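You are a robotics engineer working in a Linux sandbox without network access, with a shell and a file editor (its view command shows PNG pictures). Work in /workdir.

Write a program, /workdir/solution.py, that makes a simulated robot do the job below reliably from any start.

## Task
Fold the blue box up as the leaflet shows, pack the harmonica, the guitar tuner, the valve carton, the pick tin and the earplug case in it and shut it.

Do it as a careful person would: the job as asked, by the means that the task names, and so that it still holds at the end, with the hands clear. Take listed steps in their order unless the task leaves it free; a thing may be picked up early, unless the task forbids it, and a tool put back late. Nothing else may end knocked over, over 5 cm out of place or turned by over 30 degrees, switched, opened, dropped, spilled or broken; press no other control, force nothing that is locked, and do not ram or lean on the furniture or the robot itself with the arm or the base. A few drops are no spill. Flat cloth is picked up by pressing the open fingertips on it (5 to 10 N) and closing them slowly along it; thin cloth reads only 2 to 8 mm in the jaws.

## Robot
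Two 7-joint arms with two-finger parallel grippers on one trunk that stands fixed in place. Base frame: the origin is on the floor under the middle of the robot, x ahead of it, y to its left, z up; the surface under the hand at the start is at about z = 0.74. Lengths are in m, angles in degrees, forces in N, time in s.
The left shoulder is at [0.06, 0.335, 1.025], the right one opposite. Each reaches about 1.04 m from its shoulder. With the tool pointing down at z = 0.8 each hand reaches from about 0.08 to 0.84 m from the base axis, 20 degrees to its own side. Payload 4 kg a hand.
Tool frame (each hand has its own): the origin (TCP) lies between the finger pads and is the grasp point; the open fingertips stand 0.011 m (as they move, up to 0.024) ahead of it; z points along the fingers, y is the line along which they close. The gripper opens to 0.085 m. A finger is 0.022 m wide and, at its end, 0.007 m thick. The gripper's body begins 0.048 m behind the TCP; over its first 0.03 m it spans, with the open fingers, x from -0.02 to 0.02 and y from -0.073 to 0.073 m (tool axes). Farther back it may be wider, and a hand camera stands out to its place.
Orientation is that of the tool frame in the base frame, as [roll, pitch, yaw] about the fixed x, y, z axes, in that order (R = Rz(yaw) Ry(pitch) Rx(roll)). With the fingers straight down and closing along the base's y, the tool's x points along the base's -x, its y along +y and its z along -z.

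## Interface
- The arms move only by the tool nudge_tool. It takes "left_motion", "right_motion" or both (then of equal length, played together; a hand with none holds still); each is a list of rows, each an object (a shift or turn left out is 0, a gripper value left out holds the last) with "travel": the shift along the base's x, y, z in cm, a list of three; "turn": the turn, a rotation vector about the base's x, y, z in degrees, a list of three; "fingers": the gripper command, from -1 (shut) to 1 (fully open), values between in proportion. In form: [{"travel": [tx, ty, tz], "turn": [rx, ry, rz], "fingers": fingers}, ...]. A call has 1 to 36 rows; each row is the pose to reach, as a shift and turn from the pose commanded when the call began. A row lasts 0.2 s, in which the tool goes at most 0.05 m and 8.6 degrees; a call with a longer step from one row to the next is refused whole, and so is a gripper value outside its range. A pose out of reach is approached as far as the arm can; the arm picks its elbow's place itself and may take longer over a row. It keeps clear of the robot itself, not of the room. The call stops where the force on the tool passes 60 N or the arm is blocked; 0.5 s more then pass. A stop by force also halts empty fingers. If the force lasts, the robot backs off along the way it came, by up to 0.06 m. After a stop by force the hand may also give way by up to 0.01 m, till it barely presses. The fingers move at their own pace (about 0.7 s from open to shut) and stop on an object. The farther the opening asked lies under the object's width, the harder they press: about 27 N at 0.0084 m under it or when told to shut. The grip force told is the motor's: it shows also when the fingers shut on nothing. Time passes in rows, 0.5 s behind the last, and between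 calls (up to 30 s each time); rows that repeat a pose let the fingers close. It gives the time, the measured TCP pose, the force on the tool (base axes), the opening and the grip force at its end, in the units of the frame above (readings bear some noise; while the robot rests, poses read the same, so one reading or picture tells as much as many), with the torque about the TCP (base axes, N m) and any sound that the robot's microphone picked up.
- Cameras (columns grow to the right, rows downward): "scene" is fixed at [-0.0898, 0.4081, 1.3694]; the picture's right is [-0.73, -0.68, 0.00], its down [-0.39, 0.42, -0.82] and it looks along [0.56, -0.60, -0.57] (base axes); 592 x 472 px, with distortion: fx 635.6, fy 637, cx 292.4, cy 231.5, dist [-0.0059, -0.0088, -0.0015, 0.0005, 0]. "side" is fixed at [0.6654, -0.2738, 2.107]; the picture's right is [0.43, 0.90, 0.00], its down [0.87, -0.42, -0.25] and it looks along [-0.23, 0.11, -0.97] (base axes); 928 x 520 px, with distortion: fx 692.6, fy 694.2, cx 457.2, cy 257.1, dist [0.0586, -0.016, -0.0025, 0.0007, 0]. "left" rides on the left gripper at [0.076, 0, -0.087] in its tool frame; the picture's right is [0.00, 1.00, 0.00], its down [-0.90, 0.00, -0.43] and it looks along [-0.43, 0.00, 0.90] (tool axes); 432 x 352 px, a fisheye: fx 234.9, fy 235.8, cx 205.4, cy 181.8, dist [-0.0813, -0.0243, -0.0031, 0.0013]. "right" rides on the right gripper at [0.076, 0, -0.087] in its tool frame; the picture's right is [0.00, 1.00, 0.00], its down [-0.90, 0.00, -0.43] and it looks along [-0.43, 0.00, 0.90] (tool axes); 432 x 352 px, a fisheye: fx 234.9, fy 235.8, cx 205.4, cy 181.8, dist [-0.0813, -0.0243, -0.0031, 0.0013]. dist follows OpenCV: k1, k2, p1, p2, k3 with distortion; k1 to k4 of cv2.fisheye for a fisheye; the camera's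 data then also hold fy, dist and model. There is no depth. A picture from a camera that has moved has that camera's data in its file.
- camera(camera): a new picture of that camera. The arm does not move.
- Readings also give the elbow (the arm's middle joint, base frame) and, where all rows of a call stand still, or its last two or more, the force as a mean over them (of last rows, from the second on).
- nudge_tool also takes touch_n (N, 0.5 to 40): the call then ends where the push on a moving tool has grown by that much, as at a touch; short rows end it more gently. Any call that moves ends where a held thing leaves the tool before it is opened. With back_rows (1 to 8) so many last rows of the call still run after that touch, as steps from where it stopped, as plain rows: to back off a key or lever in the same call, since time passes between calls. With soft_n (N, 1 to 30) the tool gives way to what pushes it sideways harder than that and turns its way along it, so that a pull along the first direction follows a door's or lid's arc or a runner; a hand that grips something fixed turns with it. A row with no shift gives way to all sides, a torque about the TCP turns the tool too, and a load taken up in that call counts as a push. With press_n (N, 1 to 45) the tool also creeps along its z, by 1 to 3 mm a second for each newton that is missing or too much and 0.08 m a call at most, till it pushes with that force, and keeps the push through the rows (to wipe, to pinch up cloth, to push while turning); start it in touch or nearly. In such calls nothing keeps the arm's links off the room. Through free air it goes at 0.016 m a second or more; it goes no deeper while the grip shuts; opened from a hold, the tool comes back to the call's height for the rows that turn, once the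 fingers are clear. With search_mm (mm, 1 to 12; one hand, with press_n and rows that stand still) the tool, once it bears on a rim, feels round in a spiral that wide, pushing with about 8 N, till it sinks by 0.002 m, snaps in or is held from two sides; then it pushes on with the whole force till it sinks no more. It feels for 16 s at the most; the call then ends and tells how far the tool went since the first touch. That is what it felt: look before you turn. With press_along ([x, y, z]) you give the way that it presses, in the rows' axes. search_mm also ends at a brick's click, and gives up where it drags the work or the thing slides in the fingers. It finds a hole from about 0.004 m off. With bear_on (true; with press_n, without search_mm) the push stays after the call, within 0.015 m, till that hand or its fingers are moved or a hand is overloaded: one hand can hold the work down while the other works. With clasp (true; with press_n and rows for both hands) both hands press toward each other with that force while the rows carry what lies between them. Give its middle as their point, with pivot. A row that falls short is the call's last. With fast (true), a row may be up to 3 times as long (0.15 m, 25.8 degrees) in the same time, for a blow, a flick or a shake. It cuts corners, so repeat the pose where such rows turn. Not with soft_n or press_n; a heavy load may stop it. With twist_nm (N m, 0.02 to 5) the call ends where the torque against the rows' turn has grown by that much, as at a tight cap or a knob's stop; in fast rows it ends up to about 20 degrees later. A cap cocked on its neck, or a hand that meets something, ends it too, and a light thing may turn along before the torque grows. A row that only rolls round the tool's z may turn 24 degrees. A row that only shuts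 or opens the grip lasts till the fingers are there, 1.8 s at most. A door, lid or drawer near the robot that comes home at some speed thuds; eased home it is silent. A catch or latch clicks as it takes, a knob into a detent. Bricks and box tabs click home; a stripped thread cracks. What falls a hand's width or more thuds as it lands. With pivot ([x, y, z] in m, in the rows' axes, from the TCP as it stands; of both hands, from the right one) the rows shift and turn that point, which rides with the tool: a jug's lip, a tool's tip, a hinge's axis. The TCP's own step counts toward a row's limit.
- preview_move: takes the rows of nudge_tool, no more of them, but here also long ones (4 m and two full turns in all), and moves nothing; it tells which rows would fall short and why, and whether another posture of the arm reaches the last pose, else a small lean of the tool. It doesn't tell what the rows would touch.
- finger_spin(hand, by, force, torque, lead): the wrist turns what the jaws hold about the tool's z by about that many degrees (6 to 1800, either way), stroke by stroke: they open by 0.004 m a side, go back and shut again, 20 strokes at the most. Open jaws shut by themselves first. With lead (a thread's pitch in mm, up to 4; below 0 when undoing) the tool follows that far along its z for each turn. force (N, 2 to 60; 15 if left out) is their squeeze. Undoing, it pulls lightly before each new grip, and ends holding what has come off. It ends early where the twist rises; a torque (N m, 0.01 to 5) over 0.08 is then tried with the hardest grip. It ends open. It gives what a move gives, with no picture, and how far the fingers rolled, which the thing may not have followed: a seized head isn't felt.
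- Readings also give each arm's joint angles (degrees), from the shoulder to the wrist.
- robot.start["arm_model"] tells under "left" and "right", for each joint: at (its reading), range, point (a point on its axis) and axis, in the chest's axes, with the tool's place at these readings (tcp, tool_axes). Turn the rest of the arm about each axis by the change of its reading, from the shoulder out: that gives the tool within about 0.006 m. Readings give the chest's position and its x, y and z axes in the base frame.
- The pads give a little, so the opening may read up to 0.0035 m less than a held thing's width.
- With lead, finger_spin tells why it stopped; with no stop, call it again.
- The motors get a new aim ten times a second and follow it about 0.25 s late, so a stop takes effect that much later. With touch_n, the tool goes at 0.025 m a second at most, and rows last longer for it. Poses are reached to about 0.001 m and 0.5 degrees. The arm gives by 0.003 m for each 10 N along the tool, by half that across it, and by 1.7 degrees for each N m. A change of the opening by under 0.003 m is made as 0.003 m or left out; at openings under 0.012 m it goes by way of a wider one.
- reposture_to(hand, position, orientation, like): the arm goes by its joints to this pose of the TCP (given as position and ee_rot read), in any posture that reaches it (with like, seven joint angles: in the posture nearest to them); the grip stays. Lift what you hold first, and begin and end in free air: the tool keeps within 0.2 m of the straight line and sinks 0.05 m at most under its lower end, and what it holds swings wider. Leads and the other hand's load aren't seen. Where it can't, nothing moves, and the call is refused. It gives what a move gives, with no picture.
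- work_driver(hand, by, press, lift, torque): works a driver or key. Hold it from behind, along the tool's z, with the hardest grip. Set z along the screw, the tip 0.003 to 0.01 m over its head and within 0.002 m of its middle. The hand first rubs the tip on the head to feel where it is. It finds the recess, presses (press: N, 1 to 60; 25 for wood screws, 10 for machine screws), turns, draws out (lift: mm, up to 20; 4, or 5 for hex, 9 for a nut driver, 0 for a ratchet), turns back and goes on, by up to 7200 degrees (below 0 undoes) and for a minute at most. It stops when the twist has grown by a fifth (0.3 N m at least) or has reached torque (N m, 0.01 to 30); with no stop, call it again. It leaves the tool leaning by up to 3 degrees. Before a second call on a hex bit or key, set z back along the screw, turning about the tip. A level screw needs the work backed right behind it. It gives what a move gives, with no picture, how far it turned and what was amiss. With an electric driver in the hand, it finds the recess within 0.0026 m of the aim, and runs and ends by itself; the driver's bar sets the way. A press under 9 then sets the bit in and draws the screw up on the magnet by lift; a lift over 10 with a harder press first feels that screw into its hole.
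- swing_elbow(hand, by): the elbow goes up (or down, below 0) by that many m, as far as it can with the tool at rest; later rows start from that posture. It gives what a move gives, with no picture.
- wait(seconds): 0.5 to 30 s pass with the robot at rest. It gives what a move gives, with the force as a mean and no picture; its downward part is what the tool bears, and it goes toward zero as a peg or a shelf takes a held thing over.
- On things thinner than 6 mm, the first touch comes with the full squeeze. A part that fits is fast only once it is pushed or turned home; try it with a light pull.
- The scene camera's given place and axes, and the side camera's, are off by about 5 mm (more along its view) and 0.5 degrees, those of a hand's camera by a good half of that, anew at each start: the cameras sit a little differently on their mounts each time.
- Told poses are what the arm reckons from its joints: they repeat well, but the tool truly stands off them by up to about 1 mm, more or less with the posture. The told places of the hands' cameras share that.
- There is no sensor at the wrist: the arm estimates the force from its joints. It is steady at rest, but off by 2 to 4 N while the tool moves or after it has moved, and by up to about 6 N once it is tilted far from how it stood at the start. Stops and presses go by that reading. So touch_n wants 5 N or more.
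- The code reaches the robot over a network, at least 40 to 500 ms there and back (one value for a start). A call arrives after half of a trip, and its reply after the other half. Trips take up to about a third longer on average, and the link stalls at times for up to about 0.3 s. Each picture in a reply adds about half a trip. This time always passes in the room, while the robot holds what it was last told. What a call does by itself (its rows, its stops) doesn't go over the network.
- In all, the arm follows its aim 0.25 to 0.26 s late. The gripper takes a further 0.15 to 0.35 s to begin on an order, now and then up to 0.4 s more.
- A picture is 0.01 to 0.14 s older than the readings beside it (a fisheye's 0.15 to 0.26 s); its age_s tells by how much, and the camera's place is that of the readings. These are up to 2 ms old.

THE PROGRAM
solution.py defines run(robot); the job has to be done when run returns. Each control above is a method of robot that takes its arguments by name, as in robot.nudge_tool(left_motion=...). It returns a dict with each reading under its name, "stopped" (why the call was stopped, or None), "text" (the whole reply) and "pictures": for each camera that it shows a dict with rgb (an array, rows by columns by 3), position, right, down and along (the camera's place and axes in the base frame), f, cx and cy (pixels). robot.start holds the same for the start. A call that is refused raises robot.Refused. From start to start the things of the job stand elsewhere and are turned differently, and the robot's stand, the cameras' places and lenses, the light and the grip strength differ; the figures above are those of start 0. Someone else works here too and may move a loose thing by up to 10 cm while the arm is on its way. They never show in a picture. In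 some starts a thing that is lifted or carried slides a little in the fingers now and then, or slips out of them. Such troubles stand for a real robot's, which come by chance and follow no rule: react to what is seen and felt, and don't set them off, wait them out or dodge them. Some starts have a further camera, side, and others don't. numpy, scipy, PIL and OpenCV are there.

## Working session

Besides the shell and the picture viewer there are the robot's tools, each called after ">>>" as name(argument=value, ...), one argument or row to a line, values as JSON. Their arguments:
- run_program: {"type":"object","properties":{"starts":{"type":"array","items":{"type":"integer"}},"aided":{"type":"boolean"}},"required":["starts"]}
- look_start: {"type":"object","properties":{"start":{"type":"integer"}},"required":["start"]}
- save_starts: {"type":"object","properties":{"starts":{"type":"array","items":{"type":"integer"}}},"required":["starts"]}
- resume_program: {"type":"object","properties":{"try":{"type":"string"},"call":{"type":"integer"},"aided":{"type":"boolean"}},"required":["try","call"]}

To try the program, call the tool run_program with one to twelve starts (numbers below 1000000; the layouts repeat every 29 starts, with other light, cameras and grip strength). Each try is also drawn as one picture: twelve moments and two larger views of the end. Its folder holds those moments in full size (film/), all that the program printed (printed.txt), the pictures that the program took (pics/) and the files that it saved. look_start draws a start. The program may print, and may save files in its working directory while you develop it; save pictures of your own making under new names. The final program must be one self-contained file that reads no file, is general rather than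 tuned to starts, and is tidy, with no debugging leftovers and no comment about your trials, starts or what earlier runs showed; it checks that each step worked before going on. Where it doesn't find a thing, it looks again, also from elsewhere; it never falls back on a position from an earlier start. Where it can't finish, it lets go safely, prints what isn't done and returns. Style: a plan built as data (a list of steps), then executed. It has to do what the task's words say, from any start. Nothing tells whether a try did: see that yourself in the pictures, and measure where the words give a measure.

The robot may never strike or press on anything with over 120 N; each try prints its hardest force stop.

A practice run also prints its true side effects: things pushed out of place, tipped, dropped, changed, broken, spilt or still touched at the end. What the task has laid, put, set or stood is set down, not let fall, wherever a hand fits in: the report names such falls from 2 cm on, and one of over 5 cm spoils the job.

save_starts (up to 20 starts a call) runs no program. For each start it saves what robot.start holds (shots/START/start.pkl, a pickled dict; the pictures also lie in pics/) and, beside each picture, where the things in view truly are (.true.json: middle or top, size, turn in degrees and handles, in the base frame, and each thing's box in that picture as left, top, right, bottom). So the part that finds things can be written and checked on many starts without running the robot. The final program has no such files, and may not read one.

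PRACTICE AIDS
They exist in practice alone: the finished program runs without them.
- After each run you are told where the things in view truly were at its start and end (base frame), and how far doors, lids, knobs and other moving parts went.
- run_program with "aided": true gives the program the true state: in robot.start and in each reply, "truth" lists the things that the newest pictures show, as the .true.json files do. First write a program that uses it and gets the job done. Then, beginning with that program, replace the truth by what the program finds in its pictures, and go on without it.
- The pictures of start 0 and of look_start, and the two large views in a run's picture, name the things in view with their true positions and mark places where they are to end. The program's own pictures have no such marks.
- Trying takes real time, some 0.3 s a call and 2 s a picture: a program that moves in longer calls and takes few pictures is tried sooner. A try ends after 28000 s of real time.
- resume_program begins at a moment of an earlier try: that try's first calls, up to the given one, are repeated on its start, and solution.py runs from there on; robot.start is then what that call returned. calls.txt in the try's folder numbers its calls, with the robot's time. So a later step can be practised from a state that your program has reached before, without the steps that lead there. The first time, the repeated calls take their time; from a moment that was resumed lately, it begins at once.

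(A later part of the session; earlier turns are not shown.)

```bash
cd /workdir; cat w/m3_things.py w/m4_job.py
```

```text
# ---------------------------------------------------------------------------- the things to pack

def grey(view):
    return view.near_hue(-0.12, 0.23, 0.15)


def red(view):
    return ramp(view.hue[0], 0.05, 0.3) * ramp(view.hue[1], -0.15, 0.0)


def green(view):
    return ramp(view.hue[0], -0.2, -0.35) * ramp(view.hue[1], 0.25, 0.12)


def yellow(view):
    return ramp(view.hue[1], -0.1, -0.35) * ramp(abs(view.hue[0] - 0.05), 0.25, 0.15)


class Thing:
    """Size is given along the tool's x, between the jaws and upward."""

    def __init__(self, size, colour):
        self.size, self.colour = vec(*size), colour


THINGS = {"guitar tuner": Thing((70, 36, 17), grey),
          "valve carton": Thing((70, 25, 25), yellow),
          "pick tin": Thing((41, 59, 18), red),
          "earplug case": Thing((34, 48, 19), green),
          "harmonica": Thing((102, 28, 19), grey)}


def match_block(view, colour, size, around, reach, turns, cell):
    """The best place, near a frame and level with it, for the top of a block of that colour. Returns (score, frame).

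    A place scores by the colour of the top, by all four edges being sharp and by bare table or card around it.
    """
    half = int((reach + max(size) / 2 + 12) / cell)
    steps = np.arange(-half, half + 1) * cell
    plane = np.dstack(np.meshgrid(steps, steps, [0.0]))
    top, seen = view.sample(np.dstack([view.logs, colour(view)]), around.world(plane))
    foot = view.sample(view.logs, around.world(plane - Z * size[2]))[0]
    ground = view.sample(np.maximum(view.bare, view.blue), around.world(plane))[0]
    layers = top[..., :3].copy(), foot, top[..., 3].copy(), ground, cv2.erode(np.float32(seen), np.ones((3, 3)))
    within = np.hypot(plane[..., 0], plane[..., 1]) <= reach
    best = (0.0, around)

    def total(image, window, shift):
        summed = cv2.boxFilter(image, -1, tuple(int(side / cell) | 1 for side in window), normalize=False)
        return cv2.warpAffine(summed, np.column_stack([np.eye(2), -shift[:2] / cell]), seen.shape)

    def mean(image, sight, window, shift):
        count = total(sight, window, shift)
        unseen = np.maximum(0.6 * np.prod(np.maximum(window, cell) / cell) - count, 1e-3)
        return np.maximum(total(image * sight, window, shift) + 0.3 * unseen, 0) / (count + unseen)

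    def edges(image):
        slopes = [np.linalg.norm(cv2.Sobel(image, -1, *order, scale=1 / (8 * cell)), axis=2) for order in ((1, 0), (0, 1))]
        return [ramp(across - along, 0.02, 0.25 / cell) for across, along in (slopes, slopes[::-1])]

    for angle in turns:
        frame, spin = around.moved((0, 0), angle), cv2.getRotationMatrix2D((half, half), float(angle), 1.0)
        top, foot, tint, ground, sight = (cv2.warpAffine(layer, spin, seen.shape) for layer in layers)
        eye = frame.local(view.place()[0])
        score, margin = np.sqrt(mean(tint, sight, size[:2], np.zeros(2))), 0.0
        for axis, upper, lower in zip((X, Y), edges(top), edges(foot)):
            span = (size * (1 - axis))[:2]
            for out in (axis, -axis):
                edge = np.maximum(upper, lower * ((eye - plane) @ out > 0))
                score *= mean(edge, sight, 0.8 * span, out * size / 2) ** 0.5
                margin += mean(ground, sight, span + 8 * axis[:2], out * (size / 2 + 8)) / 4
        score *= np.sqrt(margin) * within
        cell_index = np.unravel_index(np.argmax(score), score.shape)
        if score[cell_index] > best[0]:
            best = float(score[cell_index]), frame.moved(plane[cell_index])
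    return best


def find_thing(view, thing, around, reach):
    """Where the thing's top is, within reach of a point at that height. Returns (score, frame)."""
    score, rough = match_block(view, thing.colour, thing.size, Frame(around, 0), reach, range(0, 180, 6), 2.0)
    return score, match_block(view, thing.colour, thing.size, rough, 5, np.arange(-6, 6.1, 1.0), 0.7)[1]


# ---------------------------------------------------------------------------- points on the folding box

LID = 153.2


def toward(angle):
    """The direction in which the back wall or the lid points when it has risen by that angle."""
    return Y * cos(angle) + Z * sin(angle)


def forward(angle):
    """The same for the front wall."""
    return Z * sin(angle) - Y * cos(angle)


def on_lid(back, lid, radius, off=0.0):
    """A point off the lid's middle plane, for given angles of the back wall and the lid."""
    return vec(0, 81.6, BOARD / 2) + 53.2 * toward(back) + radius * toward(back + lid) + off * toward(back + lid - 90)


def on_flap(back, lid, flap, radius):
    """A point on the tuck flap's outer face."""
    total = back + lid + flap
    return on_lid(back, lid, LID) + radius * toward(total) + BOARD / 2 * toward(total - 90)


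def on_inner_wall(roll, radius):
    """A point on the inner wall's outer face, with the front wall upright and the roll turned in by that angle."""
    return (vec(0, -81.6, 53 + BOARD / 2) + 6.8 * forward(90 + roll / 2) + radius * forward(90 + roll)
            + BOARD / 2 * forward(roll))


def tip_drop(axes):
    """How far the closed fingers' lowest corner lies under the middle of their tip."""
    return FINGER_HALF_WIDTH * abs(axes[2, 0]) + 4.0 * abs(axes[2, 1])


def corner_offset(axes, out):
    """From the closed fingers' lower edge that faces against `out` to the middle of their tip."""
    return out * FINGER_HALF_WIDTH * abs(axes[:, 0] @ out) + Z * tip_drop(axes)


def corner_pose(point, axes, out):
    """The pose that has that edge of the fingers at the point."""
    return point + corner_offset(axes, out), axes


def jaws(outer, inner):
    """The waypoint that has the two fingertips at these points of the box's middle plane."""
    across = inner - outer
    return (outer + inner) / 2, upright(-X, (0, -np.degrees(np.arctan2(across[2], across[1])))), np.linalg.norm(across)


# ---------------------------------------------------------------------------- moving about the box

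SAFE_HEIGHT = 110.0
HOME = {LEFT: (vec(480, 200, 990), upright(-Y), (-15, 28, -45, 82, 20, 76, 60)),
        RIGHT: (vec(480, -230, 990), upright(Y), (-20, 28, -50, 85, 22, 76, 60))}
LOOKOUT = {LEFT: (vec(10, -210, 200), upright(-X, (0, -25))), RIGHT: (vec(10, 70, 220), upright(-X))}
RIGHT_ASIDE = vec(10, 270, 240), upright(-X)


class Bench:
    """The two hands, working in the box frame, and what is known of the box."""

    def __init__(self, robot):
        self.rig = Rig(robot)
        self.arms = self.rig.arms
        self.box = Frame((0, 0, TABLE), 0)
        self.angles = {}
        self.views = []

    def tip(self, hand):
        return self.box.local(self.arms[hand].tip)

    def aim(self, hand):
        return self.box.local(self.arms[hand].aim_tip)

    def axes(self, hand):
        return self.box.axes.T @ self.arms[hand].aim_axes

    def force(self, hand):
        return self.arms[hand].force @ self.box.axes

    def give(self, hand, force):
        return self.arms[hand].give(self.box.axes @ force) @ self.box.axes

    def angle(self, crease):
        return self.angles.get(crease, 0.0)

    def reachable(self, hand, tips, axes, about=None):
        about = None if about is None else self.box.axes @ about
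        return self.box.axes.T @ self.arms[hand].within_reach(self.box.world(tips), self.box.axes @ axes, about)

    def attempt(self, paths, step=45.0, **options):
        """Plays paths given in the box frame. Returns why the motion stopped early, or None."""
        def placed(tip, axes=None, opening=None):
            return (None if tip is None else self.box.world(tip),
                    None if axes is None else self.box.axes @ axes, opening)
        return self.rig.move({hand: [placed(*w) for w in path] for hand, path in paths.items()}, step, **options)

    def go(self, hand, path, step=45.0):
        stopped = self.attempt({hand: path}, step)
        if stopped:
            raise Failed(f"the {hand} hand was stopped: {stopped}")

    def over(self, hand, tip, axes, opening=0.0, height=SAFE_HEIGHT):
        """A path that rises, crosses above the box and comes down to the given pose."""
        poses = []
        for spot, tool in ((self.aim(hand), self.axes(hand)), (tip, axes)):
            spot = vec(spot[0], spot[1], max(spot[2], height))
            poses.append((spot, self.reachable(hand, spot, tool)))
        middle, tool = self.arms[hand].halfway(*((self.box.world(s), self.box.axes @ t) for s, t in poses))
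        return [poses[0], (self.box.local(middle), self.box.axes.T @ tool, opening), poses[1], (tip, axes)]

    def hover(self, hand, tip, axes, opening=0.0, height=SAFE_HEIGHT):
        self.go(hand, self.over(hand, tip, self.reachable(hand, tip, axes), opening, height))

    # -- looking

    def view_of(self, hand, target, x_axis, height, opening=0.0):
        tip, axes = self.arms[hand].viewpoint(self.box.world(target), self.box.axes @ x_axis, height)
        self.hover(hand, self.box.local(tip), self.box.axes.T @ axes, opening)
        return self.rig.view(hand)

    def stand_back(self):
        """Takes both hands off the box, to where their cameras see all of it."""
        for hand in HANDS:
            self.hover(hand, *LOOKOUT[hand], height=160 if self.angle("back wall") > 10 else SAFE_HEIGHT)

    def inspect(self, expected):
        """Measures the box's place and all its folds anew. The expected creases may stand at any angle."""
        names = list(expected)
        for _ in range(3):
            self.stand_back()
            self.views = [self.rig.view(hand) for hand in HANDS]
            guesses = [{**self.angles, **{name: part * np.mean(expected[name]) + (1 - part) * self.angle(name)
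                                          for name in names}} for part in (1.0, 0.5, 0.0)]
            angles = scan_creases(self.views, self.box, guesses if len(names) > 1 else guesses[:1], names)
            box, angles = fit_box(self.views, self.box, angles, list(angles))
            if max(view.outline_error(box, angles) for view in self.views) < 0.25:
                self.box, self.angles = box, angles
                return
            rough = search_box(self.views, angles, self.box.yaw + np.arange(-40, 41, 4))
            self.box = fit_box(self.views, rough, angles, blurs=(8, 6, 4, 2, 1))[0]
        raise Failed("the pictures do not show the box as expected")

    # -- pressing

    def above_floor(self, hand, spot, lean):
        axes = self.reachable(hand, vec(*spot, BOARD), upright(-X, lean))
        self.go(hand, self.over(hand, vec(*spot, BOARD + 8 + tip_drop(axes)), axes))

    def bear(self, hand, force):
        """Presses the fingertips down on the card under them."""
        idle, tip = self.force(hand)[2], self.aim(hand)
        tip[2] = BOARD + tip_drop(self.axes(hand))
        give = self.give(hand, Z)
        force = min(force, 29.0 / np.linalg.norm(give))
        self.go(hand, [(tip,), (tip - give * force,)], step=6)
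        if self.force(hand)[2] - idle < 0.6 * force:
            raise Failed("nothing bears the hand")

    def take_places(self, worker, pose, spot, lean, force=40.0):
        """Brings the worker to its pose and has the other hand hold the card down at the spot."""
        for hand in (RIGHT, LEFT):
            if hand == worker:
                self.go(hand, self.over(hand, *pose))
            else:
                self.above_floor(hand, spot, lean)
        self.bear(OTHER[worker], force)

    def push_through(self, hand, points, axes, out, step):
        self.go(hand, [corner_pose(point, axes, out) for point in points], step)

    def press_edge(self, hand, edge, out, force):
        """Slides the fingertip along the table against a panel's cut edge until it pushes hard enough.

        Returns how far the aim then lies from the edge, and the force that the idle arm reads.
        """
        spot = edge + corner_offset(self.axes(hand), out)
        self.go(hand, [(spot + out * 7 + Z * 3,)], step=15)
        idle = self.force(hand)
        down, inward = -self.give(hand, Z * 7), -self.give(hand, out)
        self.go(hand, [(spot + out * 7 + down,), (spot + down,), (spot + down + inward * force - out * 2,)], step=4)
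        for _ in range(4):
            missing = force - (self.force(hand) - idle) @ out
            if missing < 2.0:
                break
            self.go(hand, [(self.aim(hand) + (inward - out * 0.2) * missing,)], step=5)
        return self.aim(hand) - down - spot, idle
```

```bash
cd /workdir; cat w/m5_fold.py
```

```text
# ---------------------------------------------------------------------------- folding

# crease: the middle of the crease on the table, the way its panel lies, the panel's length, the pushing tool's heading
FLAPS = {"near side": (vec(96.6, 0, 0), X, 53.0, X), "far side": (vec(-96.6, 0, 0), -X, 53.0, X),
         "near wing": (vec(92, 226, 0), X, 44.5, -X), "far wing": (vec(-92, 226, 0), -X, 44.5, -X),
         "flap": (vec(0, 288, 0), Y, 44.5, Y)}
EASY_PLACE = vec(470, -150)
FRONT_TOOL = upright(Y, (0, -2))
FRONT_HOLD = (0, 30), (0, 25)


class Folder(Bench):
    def survey(self):
        """Finds the blank, calibrates both hand cameras on it and maps the table around it."""
        for hand, pose in HOME.items():
            self.rig.reposture(hand, *pose)
        glances = []
        for spot in ((500, -250), (420, -120), (600, -300), (400, -330)):
            glances.append(self.view_of(RIGHT, vec(*spot, 0), Y, 400))
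            box = fit_box(glances, search_box(glances, {}, range(0, 360, 6)), {})[0]
            if glances[-1].outline_error(box, {}) < 0.25:
                break
        else:
            raise Failed("the blank is not in sight")
        self.box = box
        views = [self.view_of(RIGHT, vec(0, y, 0), heading, height)
                 for y, heading, height in ((0, Y, 260), (70, X, 330), (200, -Y, 330), (70, -X, 330))]
        self.hover(RIGHT, *RIGHT_ASIDE)
        views += [self.view_of(LEFT, vec(0, y, 0), heading, height)
                  for y, heading, height in ((-60, X, 330), (-80, Y, 240), (-120, -Y, 300), (-60, -X, 330))]
        self.box = fit_box(views, self.box, {}, mounts=list(self.rig.mounts.values()), blurs=(4, 2, 1, 1, 0.5, 0.5))[0]
        self.obstacles = map_table(glances + views, self.box)

    def roomy_place(self, zones, reaches):
        """Where the zones lie on bare table and the hands reach their poses (hand, tip, lean) with ease."""
        poses = [(self.arms[hand], vec(*tip), upright(X, lean)) for hand, tip, lean in reaches]

        def strain(frame):
            short = [arm.overreach(frame.world(tip), frame.axes @ axes) for arm, tip, axes in poses]
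            return np.sum(np.square(vec(*(frame.origin[:2] - EASY_PLACE) / 70, (frame.yaw - 182) / 6, *vec(*short) / 12)))
        return best_place(self.obstacles, zones, strain)

    def slide(self, zones, reaches):
        """Takes the box by its near side and slides it to where the hands have room."""
        goal = self.roomy_place(zones, reaches)
        shift, yaw = self.box.local(goal.origin), wrap(goal.yaw - self.box.yaw)
        if np.linalg.norm(shift) < 8 and abs(yaw) < 2.5:
            return
        grip = vec(96.6, 0, 24)
        parts = np.linspace(0, 1, 3 + int(abs(yaw) / 3))
        tips = [turn(Z, yaw * part) @ grip + shift * part for part in parts]
        axes = self.reachable(RIGHT, tips, upright(-Y), about=X)
        self.go(RIGHT, self.over(RIGHT, grip, axes, opening=44.0))
        self.go(RIGHT, [(None, None, 0.0)] * 4)
        self.go(RIGHT, [(tip, turn(Z, yaw * part) @ axes) for tip, part in zip(tips, parts)], step=10)
        self.box = goal
        self.go(RIGHT, [(None, None, 24.0)] * 3)

    def set_crease(self, hand, crease, axes):
        """Lifts a flat panel a little by friction on its cut edge, so that the finger can then get under that edge."""
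        hinge, out, length, _ = FLAPS[crease]
        for _ in range(4):
            strain, idle = self.press_edge(hand, hinge + out * length, out, 15.0)
            self.push_through(hand, [hinge + length * (out * cos(a) + Z * sin(a)) + strain for a in (8, 16, 24, 32)], axes, out, 9)
            lifted = (self.force(hand) - idle) @ out > 4.0
            self.go(hand, [(self.tip(hand) + out * 18,)])
            if lifted:
                break
        return self.press_edge(hand, hinge + out * length, out, 8.0)[0]

    def fold_panel(self, crease, hand, hold, angle, seconds):
        """Folds a panel up from the table to the angle and keeps it there, for the crease to take it."""
        hinge, out, length, heading = FLAPS[crease]
        stroke = [hinge + out * (length + 22), hinge + Z * length, hinge - out * 30]
        axes, start = self.reachable(hand, stroke, upright(heading, out[:2] * 2), about=out), self.angle(crease)
        self.take_places(hand, corner_pose(hinge + out * (length + 7) + Z * 8, axes, out), *hold)
        strain = self.set_crease(hand, crease, axes) if start < 18 else -3 * out
        lift = [hinge + length * (out * cos(a) + Z * (sin(a) - sin(10))) + strain * np.interp(a, (25, 60), (1, 0.4))
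                for a in (15, 22, 30, 40, 50, 60) if a > min(start - 12, 55)]
        over = [hinge + Z * BOARD / 2 + (length - 12) * (out * cos(a) + Z * sin(a))
                + (BOARD / 2 - 3.5) * (out * sin(a) - Z * cos(a)) for a in np.linspace(90, angle, 6)]
        self.push_through(hand, lift, axes, out, 7)
        self.push_through(hand, over, axes, out, 10)
        self.rig.wait(seconds)
        self.push_through(hand, over[-2::-2] + [hinge + out * 20 + Z * (length + 10)], axes, out, 20)

    def fold_ear(self, sx, sy, hand, hold):
        """Swings an ear of a standing side wall inward."""
        hinge, angle = vec(96.6 * sx, 78.2 * sy, 22), 152
        axes = self.reachable(hand, [hinge + vec(35 * sx, 38 * sy, 0), hinge - vec(30 * sx, 30 * sy, 0)], upright(-X))

        def spot(a, clear=0.0):
            along, normal = vec(-sx * sin(a), sy * cos(a), 0), vec(sx * cos(a), sy * sin(a), 0)
            half = FINGER_HALF_WIDTH * abs(axes[:, 0] @ normal) + FINGER_THICKNESS * abs(axes[:, 1] @ normal)
            return hinge + along * 38 + normal * (BOARD / 2 + half + clear)
        self.take_places(hand, (spot(0, 22), axes), *hold)
        self.go(hand, [(spot(a),) for a in np.linspace(0, angle, 11)], step=14)
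        self.rig.wait(8)
        self.go(hand, [(spot(a),) for a in np.linspace(angle, 65, 5)[1:]] + [(spot(65) + Z * 55,)], step=25)

    def right_side(self, sx, hand, hold):
        """Pushes a side wall upright again, which folding its ears has bent outward."""
        points = [vec(x * sx, 0, 32) for x in (122, 104, 94, 108)]
        axes = self.reachable(hand, [points[0] + X * sx * 11, points[2]], upright(X), about=X)
        clear, near, pressed, eased = (corner_pose(point, axes, X * sx) for point in points)
        self.take_places(hand, clear, *hold)
        self.go(hand, [near])
        self.go(hand, [pressed] * 6 + [eased], step=6)

    def push_front(self, points, step):
        self.push_through(LEFT, [vec(0, y, z) for y, z in points], FRONT_TOOL, -Y, step)

    def crease_roll(self):
        """Folds the inner wall back over the flat front wall, so that it stays standing."""
        hinge, length = vec(0, -138.5, 0), 54.0
        self.take_places(LEFT, corner_pose(hinge - Y * (length + 7) + Z * 8, FRONT_TOOL, -Y), *FRONT_HOLD)
        if self.angle("inner wall") + self.angle("wall top") < 18:
            strain, _ = self.press_edge(LEFT, hinge - Y * length, -Y, 14.0)
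            self.push_through(LEFT, [hinge + length * forward(a) + strain for a in range(4, 53, 4)], FRONT_TOOL, -Y, 4.5)
            self.go(LEFT, [(self.tip(LEFT) - Y * 32,)], step=25)
        self.push_front([(-197.5, 2)], 25)
        self.push_front([(-185, 3), (-177, 15), (-169, 22), (-162, 25)], 8)
        self.push_front([(-153, 20), (-146, 12)], 6)
        for point in ((-137, 12), (-131, 22), (-126, 25), (-122, 19), (-120, 6)):
            self.push_front([point], 5)
        self.rig.wait(8)
        self.push_front([(-128, 18), (-138, 22), (-152, 20)], 12)

    def raise_front(self):
        """Folds the front wall up by its rolled edge."""
        hinge, length = vec(0, -81.6, 0), 58.5
        self.take_places(LEFT, corner_pose(hinge - Y * (length + 14) + Z * 8, FRONT_TOOL, -Y), *FRONT_HOLD)
        strain, _ = self.press_edge(LEFT, hinge - Y * length, -Y, 11.0)
        for part in ((5, 12, 20), (30, 45), (60, 78)):
            arc = [hinge + np.interp(a, (0, 50), (length, 53)) * forward(a) - Z * np.interp(a, (55, 80), (0, 10))
                   + strain * np.interp(a, (20, 60, 80), (1, 0.3, 0)) for a in part]
            self.push_through(LEFT, arc, FRONT_TOOL, -Y, 6)
        self.rig.wait(6)
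        self.push_front([(-140, 30)], 15)

    def roll_front(self):
        """Pinches the inner wall down over the ears, then presses the roll until its tabs click into the floor."""
        hinge, wide = vec(0, -81.6, BOARD / 2), FULL_OPENING * toward(45)
        start = hinge + 50 * forward(np.clip(self.angle("front wall") - 18, 8, 35))
        back = start + 35 * forward(45)
        self.take_places(LEFT, jaws(back, back + wide), *FRONT_HOLD)
        self.go(LEFT, [jaws(start, start + wide)], step=15)
        self.go(LEFT, [jaws(outer, outer + wide) for outer in (hinge + 38 * forward(a) for a in (45, 60, 75, 88))], step=10)
        for height, roll in ((40, 85), (40, 100), (38, 120), (34, 145), (28, 165)):
            self.go(LEFT, [jaws(vec(0, -82.5, height), on_inner_wall(roll, 32))], step=8)
        self.go(LEFT, [(vec(0, -78, 24), upright(-X), 0.0)] * 4, step=8)
        self.rig.wait(6)
        self.go(RIGHT, [(self.tip(RIGHT) + Z * 90,), (vec(-68, 0, 95), upright(Y, (0, 32))), (vec(-68, -85, 72),)])
        self.rig.sounds.clear()
        for _ in range(7):
            stopped = self.attempt({RIGHT: [(self.aim(RIGHT) - Z * 4,)], LEFT: [(self.aim(LEFT) - Z * 2,)]}, step=3)
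            if stopped or any("click" in sound for sound in self.rig.sounds):
                break
        self.rig.wait(2)
        self.go(RIGHT, [(self.tip(RIGHT) + Z * 20,), (vec(-40, 40, 120),)])
        self.go(LEFT, [(self.tip(LEFT), None, 40.0)] * 4)

    def raise_back(self):
        """Takes the lid by its flap and swings it up, so that the back wall's crease is set."""
        def pose(back, flap, radius=20):
            return on_lid(back, 0, LID) + radius * toward(back + flap), upright(-X, (0, 90 - back - flap))
        start = self.angle("back wall")
        crease = on_lid(start, self.angle("lid"), LID) + Z * 18.4
        self.hover(RIGHT, crease + vec(0, 18, 80), upright(-X), opening=62.0)
        self.above_floor(LEFT, (-20, 35), (0, -42))
        self.bear(LEFT, 20)
        self.rig.call("swing_elbow", hand=RIGHT, by=0.2)
        self.go(RIGHT, [(crease + Y * 18,)])
        self.go(RIGHT, [(crease + Y * (w / 2 - w / 7), None, w) for w in (50, 40, 30, 20, 10, 0, 0, 0)])
        for part in ((10, 20, 30, 45), (55, 65, 75), (82, 88)):
            self.go(RIGHT, [pose(a, np.interp(a, (0, 45, 90), (90, 58, 42))) for a in part if a > min(start, 44)], step=15)
        self.rig.wait(15)
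        self.go(RIGHT, [pose(a, 46) for a in (75, 60, 45)], step=20)
        self.go(RIGHT, [(None, None, 30.0)])
        self.go(RIGHT, [pose(45, 46, 70)])

    def shut(self):
        """The right hand tips the lid over; the left bends the flap in, tucks it behind the front wall and presses."""
        def behind_lid(back, lid, clear=0.0):
            lean = np.interp(back + lid, (40, 75), (20, 0))
            if back + lid < 90:
                spot = on_lid(back, lid, LID) + Y * BOARD / 2 - toward(90 - lean) * 22
            else:
                spot = on_lid(back, lid, LID - 22, BOARD / 2)
            return spot + toward(-lean) * (FINGER_HALF_WIDTH + clear), upright(Y, (0, lean))

        def before_flap(lid, flap, clear=0.0):
            return on_flap(89, lid, flap, 32) + toward(lid + flap - 1) * clear + vec(0, -4, 3), upright(-X, (0, -35))
        start = self.angle("back wall"), self.angle("lid")
        self.go(LEFT, self.over(LEFT, vec(0, -108, 42), upright(-X, (0, -52))) + [(vec(0, -87.5, 42),)])
        behind = behind_lid(*start, 18)
        self.go(RIGHT, self.over(RIGHT, *behind, height=behind[0][2] + 70))
        for part in (((50, 12), (60, 12), (77, 12)), ((90, 12), (90, 20)), ((90, 30), (90, 45), (90, 58))):
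            self.go(RIGHT, [behind_lid(*angles) for angles in part], step=15)
        self.go(LEFT, [(vec(0, -140, 55),), (vec(0, -140, 150),), before_flap(58, 46, 20)])
        self.go(LEFT, [before_flap(58, 46), before_flap(60, 62)], step=6)
        self.go(RIGHT, [(self.aim(RIGHT) + vec(0, 8, 14),), (vec(0, 115, 130),), (vec(0, 115, 42),)])
        self.go(RIGHT, [(vec(0, 94.2, 42),)], step=6)
        for angles in ((61, 75), (62, 90), (64, 104), (71, 104), (77, 102)):
            self.go(LEFT, [before_flap(*angles)], step=5)
        self.go(LEFT, [(self.aim(LEFT) + vec(0, -22, 2),)], step=4)
        self.go(LEFT, [(vec(0, -95, 115),), (vec(0, -55, 115),), (vec(0, -55, 95),)])
        self.go(LEFT, [(vec(0, -57, 60),), (vec(0, -57, 58),)], step=5)
        self.rig.wait(20)
        self.go(LEFT, [(vec(0, -57, 90),)], step=8)
        self.go(RIGHT, [(vec(0, 120, 42),)], step=8)
```

```bash
cd /workdir; cat w/m6_pack.py w/m7_plan.py
```

```text
# ---------------------------------------------------------------------------- packing

# thing: its place on the box's floor and the tool's heading there
PLACES = {"guitar tuner": ((-24, -18), Y), "valve carton": ((23, -18), Y), "pick tin": ((62, -3), -X),
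          "earplug case": ((-65, -3), -X), "harmonica": ((0, 49), -X)}
SEARCH_SPOTS = ((480, 70), (480, 270), (650, 150), (330, 170), (500, -60))
GRIP_HEIGHT = 4.0
CARRY_HEIGHT = 74.0


class Job(Folder):
    def __init__(self, robot):
        super().__init__(robot)
        self.obstacles = None
        self.packed = []

    def grip_heading(self, top):
        """The one of a thing's two headings, in the box frame, that suits the left wrist better."""
        headings = top.axes[:, 0], -top.axes[:, 0]
        return min(headings, key=lambda heading: abs(self.arms[LEFT].roll(top.origin, upright(heading)))) @ self.box.axes

    def search(self, thing):
        """Looks over the table until the thing is seen, and then at it from close by."""
        for spot in SEARCH_SPOTS:
            target = vec(*spot, TABLE + thing.size[2])
            view = self.view_of(LEFT, self.box.local(target), -Y @ self.box.axes, 380)
            score, top = find_thing(view, thing, target, 300)
            for _ in range(3):
                if score < 0.3:
                    break
                aimed = top
                view = self.view_of(LEFT, self.box.local(top.origin), self.grip_heading(top), 230, FULL_OPENING)
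                score, top = find_thing(view, thing, top.origin, 120)
                if score > 0.45 and np.linalg.norm(top.origin - aimed.origin) < 20:
                    return top
        raise Failed("it is not in sight")

    def take(self, thing):
        """Finds the thing, grips it and lifts it."""
        width, height = thing.size[1:]
        top = self.search(thing)
        for _ in range(4):
            heading, middle = self.grip_heading(top), self.box.local(top.origin)
            axes = self.reachable(LEFT, middle, upright(heading))
            self.go(LEFT, self.over(LEFT, middle + Z * 45, axes, FULL_OPENING))
            score, seen = find_thing(self.rig.view(LEFT), thing, top.origin, 120)
            if score > 0.25 and np.linalg.norm(seen.origin - top.origin) < 6:
                break
            top = self.search(thing)
        else:
            raise Failed("it does not stay in one place")
        grip = middle - Z * (height - GRIP_HEIGHT)
        self.go(LEFT, [(middle + Z * 25, None, width + 14)] * 2 + [(middle + Z * 12,)], step=20)
        if self.attempt({LEFT: [(grip,)]}, step=5, touch_n=8):
            raise Failed("the fingers met something on the way down")
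        self.go(LEFT, [(None, None, width - 9)] * 4)
        self.check_grip(thing)
        self.go(LEFT, [(grip + Z * 12,)], step=4)

    def check_grip(self, thing):
        if not -5 < self.arms[LEFT].opening - thing.size[1] < 3:
            raise Failed("it is not in the fingers")

    def pack(self, name):
        thing, (spot, heading) = THINGS[name], PLACES[name]
        self.hover(RIGHT, *RIGHT_ASIDE, height=160)
        self.take(thing)
        self.go(LEFT, self.over(LEFT, vec(*spot, CARRY_HEIGHT), upright(heading), None, CARRY_HEIGHT), step=20)
        self.check_grip(thing)
        self.rig.view(LEFT)
        self.go(LEFT, [(vec(*spot, BOARD + GRIP_HEIGHT + 14),)], step=12)
        self.attempt({LEFT: [(vec(*spot, BOARD + GRIP_HEIGHT - 2),)]}, step=4, touch_n=6)
        self.go(LEFT, [(None, None, thing.size[1] + 7)] * 3)
        self.go(LEFT, [(vec(*spot, CARRY_HEIGHT),)], step=15)

    def lies_in_place(self, name):
        thing, (spot, _) = THINGS[name], PLACES[name]
        place = self.box.world(vec(*spot, BOARD + thing.size[2]))
        return any(find_thing(view, thing, place, 12)[0] > 0.3 for view in self.views[::-1])


# ---------------------------------------------------------------------------- the plan

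class Step:
    """An action of the job, the angles at which it must leave its creases, and the thing that it must leave packed."""

    def __init__(self, what, action, *arguments, creases=None, packs=None):
        self.what, self.action, self.arguments, self.creases, self.packs = what, action, arguments, creases or {}, packs

    def faults(self, job):
        faults = [f"the {name} stands at {job.angle(name):.0f} degrees" for name, (least, most) in self.creases.items()
                  if not least <= job.angle(name) <= most]
        if self.packs and not job.lies_in_place(self.packs):
            faults.append("it is not seen in its place")
        return faults


# What a stage needs: zones of the box frame on bare table (x from, x to, y from, y to, weight), and poses in reach.
ROOM_FOR_WALLS = ([(-195, 105, -145, 145, 1), (-216, -198, -145, 145, 0.1), (-145, 75, 150, 340, 1),
                   (-100, 85, -200, -150, 1), (-36, 36, -236, -206, 1)],
                  [(LEFT, (0, -78, 24), (0, 0)), (LEFT, (-120, -110, 22), (8, -8)), (RIGHT, (131, 116, 22), (-6, -3)),
                   (RIGHT, (-170, 0, 0), (0, 0))])
BEHIND_LID = [(-60, 60, 305, 420, 0.5), (-30, 30, 425, 470, 0.3)]
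ROOM_FOR_FAR_WING = ([(-115, 108, -100, 145, 1), (-212, 90, 150, 300, 1), (-80, 60, 305, 345, 1)],
                     [(LEFT, (25, 195, 0), (0, -32)), (RIGHT, (-155, 226, 0), (0, 0))])
ROOM_FOR_LID = ([(-140, 112, -90, 300, 1), (-130, 90, -146, -96, 0.5), *BEHIND_LID],
                [(LEFT, (0, 205, 0), (0, -32)), (LEFT, (-20, 49, 8), (0, -4)), (RIGHT, (155, 226, 0), (2, 8))])
# Where the idle hand holds the card down, and how it leans.
NEAR_HOLD, FAR_HOLD = ((-25, 35), (-8, 25)), ((25, -35), (8, -25))
LID_LEAN = (0, -28)
UPRIGHT = (72, 105)

PLAN = [
    Step("find the blank", Job.survey),
    Step("fold up the near side", Job.fold_panel, "near side", LEFT, NEAR_HOLD, 153, 25, creases={"near side": UPRIGHT}),
    Step("make room for the walls", Job.slide, *ROOM_FOR_WALLS),
    Step("fold up the far side", Job.fold_panel, "far side", RIGHT, FAR_HOLD, 153, 25, creases={"far side": UPRIGHT}),
    Step("turn in the far back ear", Job.fold_ear, -1, 1, RIGHT, FAR_HOLD, creases={"far back ear": UPRIGHT}),
    Step("turn in the near back ear", Job.fold_ear, 1, 1, RIGHT, FAR_HOLD, creases={"near back ear": UPRIGHT}),
    Step("turn in the far front ear", Job.fold_ear, -1, -1, LEFT, FRONT_HOLD, creases={"far front ear": UPRIGHT}),
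    Step("turn in the near front ear", Job.fold_ear, 1, -1, LEFT, FRONT_HOLD, creases={"near front ear": UPRIGHT}),
    Step("stand the near side upright", Job.right_side, 1, LEFT, FRONT_HOLD, creases={"near side": (80, 98)}),
    Step("stand the far side upright", Job.right_side, -1, RIGHT, FAR_HOLD, creases={"far side": (80, 98)}),
    Step("crease the inner wall", Job.crease_roll, creases={"inner wall": (60, 120)}),
    Step("fold up the front wall", Job.raise_front, creases={"front wall": (24, 60)}),
    Step("roll the inner wall in and lock it", Job.roll_front,
         creases={"front wall": (82, 98), "wall top": (60, 120), "inner wall": (60, 120)}),
    Step("make room for the far wing", Job.slide, *ROOM_FOR_FAR_WING),
    Step("fold up the far wing", Job.fold_panel, "far wing", RIGHT, ((25, 195), LID_LEAN), 164, 25,
         creases={"far wing": (84, 110)}),
    Step("make room for the lid", Job.slide, *ROOM_FOR_LID),
    Step("fold up the near wing", Job.fold_panel, "near wing", RIGHT, ((-25, 195), LID_LEAN), 164, 25,
         creases={"near wing": (84, 110)}),
    Step("fold up the flap", Job.fold_panel, "flap", RIGHT, ((0, 205), LID_LEAN), 98, 0.5, creases={"flap": (32, 72)}),
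    Step("fold up the back wall", Job.raise_back, creases={"back wall": (22, 56), "lid": (-15, 20)}),
    *[Step(f"pack the {name}", Job.pack, name, packs=name) for name in PLACES],
    Step("shut the lid", Job.shut, creases={"back wall": (80, 98), "lid": (84, 100), "flap": (70, 105)}),
]
TRIES = 3


def carry_out(job, step):
    """Does a step and looks whether it worked, a few times if need be. Returns what is still wrong."""
    for _ in range(TRIES):
        try:
            step.action(job, *step.arguments)
            faults = []
        except Failed as failure:
            faults = [str(failure)]
        job.inspect(step.creases)
        faults = step.faults(job) if step.creases or step.packs else faults
        if not faults:
            break
        print(f"{step.what}: {'; '.join(faults)}")
    return faults


def run(robot):
    job = Job(robot)
    for number, step in enumerate(PLAN):
        if carry_out(job, step):
            print("Not done:", ", ".join(step.what for step in PLAN[number:]))
            return
    print("The box is folded, packed and shut.")
```

>>> run_program(
  starts=[1,45],
  aided=true,
)

```text
start 1: the program ran to its end; ended at 559 s after 233 calls; force stops 0; side effects: none; picture: runs/047_start1/film.png
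truly, at the start (base frame, m): blue box middle [0.434, -0.176, 0.741], turned -176.0 degrees; harmonica middle [0.406, 0.305, 0.749], turned 7.0 degrees; blue box inside top [0.434, -0.178, 0.743], turned -176.0 degrees; guitar tuner middle [0.484, 0.14, 0.748], turned -130.0 degrees; valve carton middle [0.27, 0.057, 0.752], turned -149.0 degrees; pick tin middle [0.391, 0.123, 0.749], turned -12.0 degrees; earplug case middle [0.267, 0.257, 0.749], turned -154.0 degrees; orange t-shirt middle [0.615, 0.445, 0.778], its own corners (two of the hem, then the upper outer ends) [[0.603, 0.426, 0.745], [0.612, 0.477, 0.746], [0.585, 0.533, 0.745], [0.676, 0.395, 0.745]], the middle of its top edge [0.608, 0.47, 0.813], 18% lying open; card tray middle [0.615, 0.455, 0.762], turned -90.0 degrees; blue box front wall middle [0.426, -0.068, 0.741], turned to -0.0 degrees (shut 90.0, open 0.0); blue box wall top middle [0.424, -0.038, 0.741], turned to -0.0 degrees (shut 90.0, open 0.0); folded orange t-shirt middle [0.363, 0.49, 0.771], turned -89.0 degrees; blue box inner wall middle [0.422, -0.009, 0.741], turned to -0.0 degrees (shut 90.0, open 0.0); blue box left front ear middle [0.549, -0.06, 0.741], turned to -0.0 degrees (shut 90.0, open 0.0); blue box left side middle [0.557, -0.167, 0.741], turned to 0.0 degrees (shut 90.0, open 0.0); folded orange t-shirt middle [0.373, 0.495, 0.75], turned -91.0 degrees
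truly, at the end (base frame, m): blue box middle [0.39, -0.105, 0.741], turned -176.0 degrees; harmonica middle [0.406, 0.305, 0.749], turned 7.0 degrees; blue box inside top [0.39, -0.107, 0.743], turned -176.0 degrees; guitar tuner middle [0.484, 0.14, 0.748], turned -130.0 degrees; valve carton middle [0.25, 0.058, 0.752], turned -139.0 degrees; pick tin middle [0.39, 0.11, 0.749], turned 8.0 degrees; earplug case middle [0.267, 0.257, 0.749], turned -154.0 degrees; blue box right back ear middle [0.327, -0.189, 0.77], turned to 90.4 degrees (shut 90.0, open 0.0); blue box inner wall middle [0.376, 0.062, 0.742], turned to -0.0 degrees (shut 90.0, open 0.0); blue box left back ear middle [0.464, -0.178, 0.769], turned to 90.3 degrees (shut 90.0, open 0.0); blue box wall top middle [0.379, 0.032, 0.742], turned to -0.0 degrees (shut 90.0, open 0.0); blue box right side middle [0.292, -0.113, 0.768], turned to 86.6 degrees (shut 90.0, open 0.0); blue box right front ear middle [0.315, -0.031, 0.77], turned to 85.6 degrees (shut 90.0, open 0.0); blue box back wall middle [0.398, -0.213, 0.742], turned to 0.0 degrees (shut 90.0, open 0.0); blue box front wall middle [0.381, 0.002, 0.742], turned to 0.2 degrees (shut 90.0, open 0.0); blue box left front ear middle [0.451, -0.02, 0.769], turned to 85.0 degrees (shut 90.0, open 0.0)
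truly, parts that move: blue box front wall turns from 90 (shut) to 0 (open) degrees: -0 at the start, -0 to 1 on the way, 0.2 at the end; blue box wall top turns from 90 (shut) to 0 (open) degrees: -0 at the start, -0 to -0 on the way, -0 at the end; blue box inner wall turns from 90 (shut) to 0 (open) degrees: -0 at the start, -0 to -0 on the way, -0 at the end; blue box left front ear turns from 90 (shut) to 0 (open) degrees: -0 at the start, -27.9 to 145 on the way, 85 at the end; blue box left side turns from 90 (shut) to 0 (open) degrees: 0 at the start, 0 to 146.7 on the way, 88 at the end; blue box right front ear turns from 90 (shut) to 0 (open) degrees: -0 at the start, -22.9 to 150.1 on the way, 85.6 at the end; blue box right side turns from 90 (shut) to 0 (open) degrees: 0 at the start, 0 to 144.4 on the way, 86.6 at the end; blue box back wall turns from 90 (shut) to 0 (open) degrees: -0 at the start, -0.1 to 0.2 on the way, 0 at the end
NOT DONE 10 crease the inner wall ['the inner wall stands at 6 degrees']

start 45: the program ran to its end; ended at 523 s after 208 calls; force stops 3, the hardest at 63 N; side effects: none; picture: runs/047_start45/film.png
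truly, at the start (base frame, m): blue box middle [0.452, -0.141, 0.741], turned 175.0 degrees; harmonica middle [0.365, 0.084, 0.749], turned -163.0 degrees; blue box inside top [0.452, -0.143, 0.743], turned 175.0 degrees; guitar tuner middle [0.367, 0.184, 0.748], turned 153.0 degrees; valve carton middle [0.613, 0.078, 0.752], turned -66.0 degrees; pick tin middle [0.542, 0.18, 0.749], turned 6.0 degrees; earplug case middle [0.411, 0.296, 0.749], turned -144.0 degrees; blue box left side middle [0.575, -0.153, 0.741], turned to 0.0 degrees (shut 90.0, open 0.0); box leaflet middle [0.718, -0.233, 0.873], turned -90.0 degrees; blue box left back ear middle [0.564, -0.26, 0.741], turned to 0.0 degrees (shut 90.0, open 0.0); blue box left front ear middle [0.585, -0.046, 0.741], turned to -0.0 degrees (shut 90.0, open 0.0); blue box back wall middle [0.442, -0.249, 0.741], turned to -0.0 degrees (shut 90.0, open 0.0); blue box front wall middle [0.463, -0.034, 0.741], turned to -0.0 degrees (shut 90.0, open 0.0); blue box wall top middle [0.466, -0.004, 0.741], turned to -0.0 degrees (shut 90.0, open 0.0); blue box inner wall middle [0.468, 0.025, 0.741], turned to -0.0 degrees (shut 90.0, open 0.0); blue box right side middle [0.33, -0.13, 0.741], turned to 0.0 degrees (shut 90.0, open 0.0)
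truly, at the end (base frame, m): blue box middle [0.385, -0.132, 0.741], turned -165.0 degrees; harmonica middle [0.366, 0.08, 0.749], turned -162.0 degrees; blue box inside top [0.385, -0.134, 0.743], turned -165.0 degrees; guitar tuner middle [0.367, 0.184, 0.748], turned 153.0 degrees; valve carton middle [0.613, 0.078, 0.752], turned -66.0 degrees; pick tin middle [0.542, 0.18, 0.749], turned 6.0 degrees; earplug case middle [0.411, 0.296, 0.749], turned -144.0 degrees; blue box right back ear middle [0.339, -0.223, 0.769], turned to 95.3 degrees (shut 90.0, open 0.0); blue box inner wall middle [0.342, 0.03, 0.742], turned to 0.0 degrees (shut 90.0, open 0.0); blue box left back ear middle [0.471, -0.19, 0.769], turned to 90.2 degrees (shut 90.0, open 0.0); blue box wall top middle [0.349, 0.001, 0.742], turned to 0.0 degrees (shut 90.0, open 0.0); blue box right side middle [0.291, -0.157, 0.768], turned to 88.8 degrees (shut 90.0, open 0.0); blue box back wall middle [0.413, -0.237, 0.742], turned to 0.1 degrees (shut 90.0, open 0.0); blue box right front ear middle [0.299, -0.072, 0.769], turned to 86.6 degrees (shut 90.0, open 0.0); blue box front wall middle [0.357, -0.027, 0.742], turned to 0.5 degrees (shut 90.0, open 0.0); blue box left side middle [0.479, -0.107, 0.768], turned to 87.7 degrees (shut 90.0, open 0.0)
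truly, parts that move: blue box left side turns from 90 (shut) to 0 (open) degrees: 0 at the start, 0 to 146.2 on the way, 87.7 at the end; blue box left back ear turns from 90 (shut) to 0 (open) degrees: 0 at the start, -27.8 to 154.1 on the way, 90.2 at the end; blue box left front ear turns from 90 (shut) to 0 (open) degrees: -0 at the start, -27.8 to 146.7 on the way, 86.1 at the end; blue box back wall turns from 90 (shut) to 0 (open) degrees: -0 at the start, -0.5 to 0.8 on the way, 0.1 at the end; blue box front wall turns from 90 (shut) to 0 (open) degrees: -0 at the start, -0 to 0.9 on the way, 0.5 at the end; blue box wall top turns from 90 (shut) to 0 (open) degrees: -0 at the start, -0 to -0 on the way, 0 at the end; blue box inner wall turns from 90 (shut) to 0 (open) degrees: -0 at the start, -0 to -0 on the way, 0 at the end; blue box right side turns from 90 (shut) to 0 (open) degrees: 0 at the start, 0 to 147.7 on the way, 88.8 at the end
NOT DONE 10 crease the inner wall ['the inner wall stands at 1 degrees']
```

```bash
cd /workdir; for s in 1 45; do grep -E '^(##|--|!!)' runs/047_start$s/log.txt | cut -c1-230; done
```

```text
-- 0 find the blank
## box(434,-175,184) err(0.2,-1.1,-0.1) out 0.06 0.05
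-- 1 fold up the near side
## box(432,-175,184) err(0.2,-1.2,-0.2) out 0.08 0.08 ns84/86
-- 2 make room for the walls
## box(417,-137,180) err(0.5,-1.2,0.1) out 0.07 0.08 ns86/86
-- 3 fold up the far side
## box(414,-135,180) err(-0.6,-0.9,-0.2) out 0.10 0.11 ns85/86 fs90/88
-- 4 turn in the far back ear
## box(408,-129,179) err(-0.8,-0.8,-0.3) out 0.12 0.11 ns85/86 fs82/80 fbe94/91
-- 5 turn in the near back ear
## box(412,-110,184) err(1.0,-0.7,0.0) out 0.12 0.10 ns79/76 fs80/80 fbe91/90 nbe90/91
-- 6 turn in the far front ear
## box(410,-110,184) err(1.0,-1.4,-0.1) out 0.09 0.07 ns77/76 fs81/82 fbe90/90 nbe90/91 ffe87/85
-- 7 turn in the near front ear
## box(409,-111,184) err(-0.1,-1.2,-0.2) out 0.09 0.06 ns80/82 fs82/82 fbe90/90 nbe90/90 ffe86/85 nfe89/88
-- 8 stand the near side upright
## box(407,-111,184) err(0.5,-0.9,-0.1) out 0.09 0.06 ns87/87 fs82/82 fbe90/90 nbe90/90 ffe86/85 nfe89/88
-- 9 stand the far side upright
## box(396,-104,184) err(-3.3,0.5,-0.8) out 0.14 0.15 ns86/92 fs93/88 fbe89/90 nbe90/90 ffe86/85 nfe89/86
-- 10 crease the inner wall
## box(392,-103,184) err(-0.1,-1.3,-0.2) out 0.10 0.07 ns86/87 fs89/88 fbe89/90 nbe90/90 ffe86/85 nfe88/86 iw7/-0
## box(391,-104,184) err(0.1,-0.9,-0.2) out 0.10 0.07 ns86/87 fs89/88 fbe89/90 nbe90/90 ffe86/85 nfe87/86 iw6/-0
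## box(389,-105,184) err(0.0,-0.8,-0.2) out 0.10 0.07 ns86/87 fs89/88 fbe89/90 nbe90/90 ffe86/85 nfe87/86 iw6/-0
-- 0 find the blank
## box(453,-140,175) err(-0.7,-1.3,-0.1) out 0.07 0.06
-- 1 fold up the near side
## box(452,-140,174) err(-0.5,-1.6,0.1) out 0.09 0.08 ns89/88
-- 2 make room for the walls
## box(400,-172,180) err(-0.4,-1.2,-0.0) out 0.08 0.08 ns88/88
-- 3 fold up the far side
## box(397,-169,180) err(-0.7,-1.4,-0.1) out 0.11 0.11 ns88/88 fs87/87
-- 4 turn in the far back ear
## box(393,-164,179) err(-1.5,-1.2,-0.0) out 0.12 0.11 ns88/88 fs80/80 fbe94/91
-- 5 turn in the near back ear
## box(397,-151,188) err(-0.8,-0.9,-0.1) out 0.11 0.08 ns88/88 fs79/80 fbe91/90 nbe1/2
## box(399,-139,194) err(-0.5,-1.3,0.0) out 0.12 0.10 ns82/79 fs79/80 fbe90/90 nbe95/96
-- 6 turn in the far front ear
## box(397,-139,194) err(-0.3,-0.8,0.2) out 0.09 0.07 ns80/79 fs82/83 fbe89/90 nbe95/95 ffe87/86
-- 7 turn in the near front ear
## box(397,-139,194) err(-0.9,-1.2,0.3) out 0.08 0.06 ns82/82 fs83/83 fbe90/90 nbe95/95 ffe87/86 nfe87/87
-- 8 stand the near side upright
## box(395,-140,194) err(-1.0,-0.8,0.0) out 0.09 0.06 ns89/89 fs83/83 fbe90/90 nbe95/95 ffe87/86 nfe87/87
-- 9 stand the far side upright
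## box(386,-133,195) err(-1.8,2.2,-0.1) out 0.15 0.14 ns88/89 fs90/88 fbe88/90 nbe94/95 ffe87/86 nfe87/87
-- 10 crease the inner wall
!! Failed: the left hand was stopped: stopped in row 6 (left hand): the force on the tool passed its limit at 62 N (the readings are from after the stop); the commanded pose is now the measured one
## box(385,-130,195) err(-1.0,-1.1,-0.2) out 0.09 0.06 ns89/89 fs88/88 fbe89/90 nbe94/95 ffe87/86 nfe87/87 iw1/0
!! Failed: the left hand was stopped: stopped in row 6 (left hand): the force on the tool passed its limit at 63 N (the readings are from after the stop); the commanded pose is now the measured one
## box(385,-131,195) err(-0.7,-1.1,-0.1) out 0.09 0.06 ns89/89 fs88/88 fbe89/90 nbe94/95 ffe87/86 nfe87/87 iw1/0
!! Failed: the left hand was stopped: stopped in row 16 (left hand): the force on the tool passed its limit at 60 N (the readings are from after the stop); the commanded pose is now the measured one
## box(386,-131,195) err(-0.8,-1.1,-0.1) out 0.09 0.06 ns89/89 fs88/88 fbe89/90 nbe94/95 ffe87/86 nfe87/87 iw1/0
```

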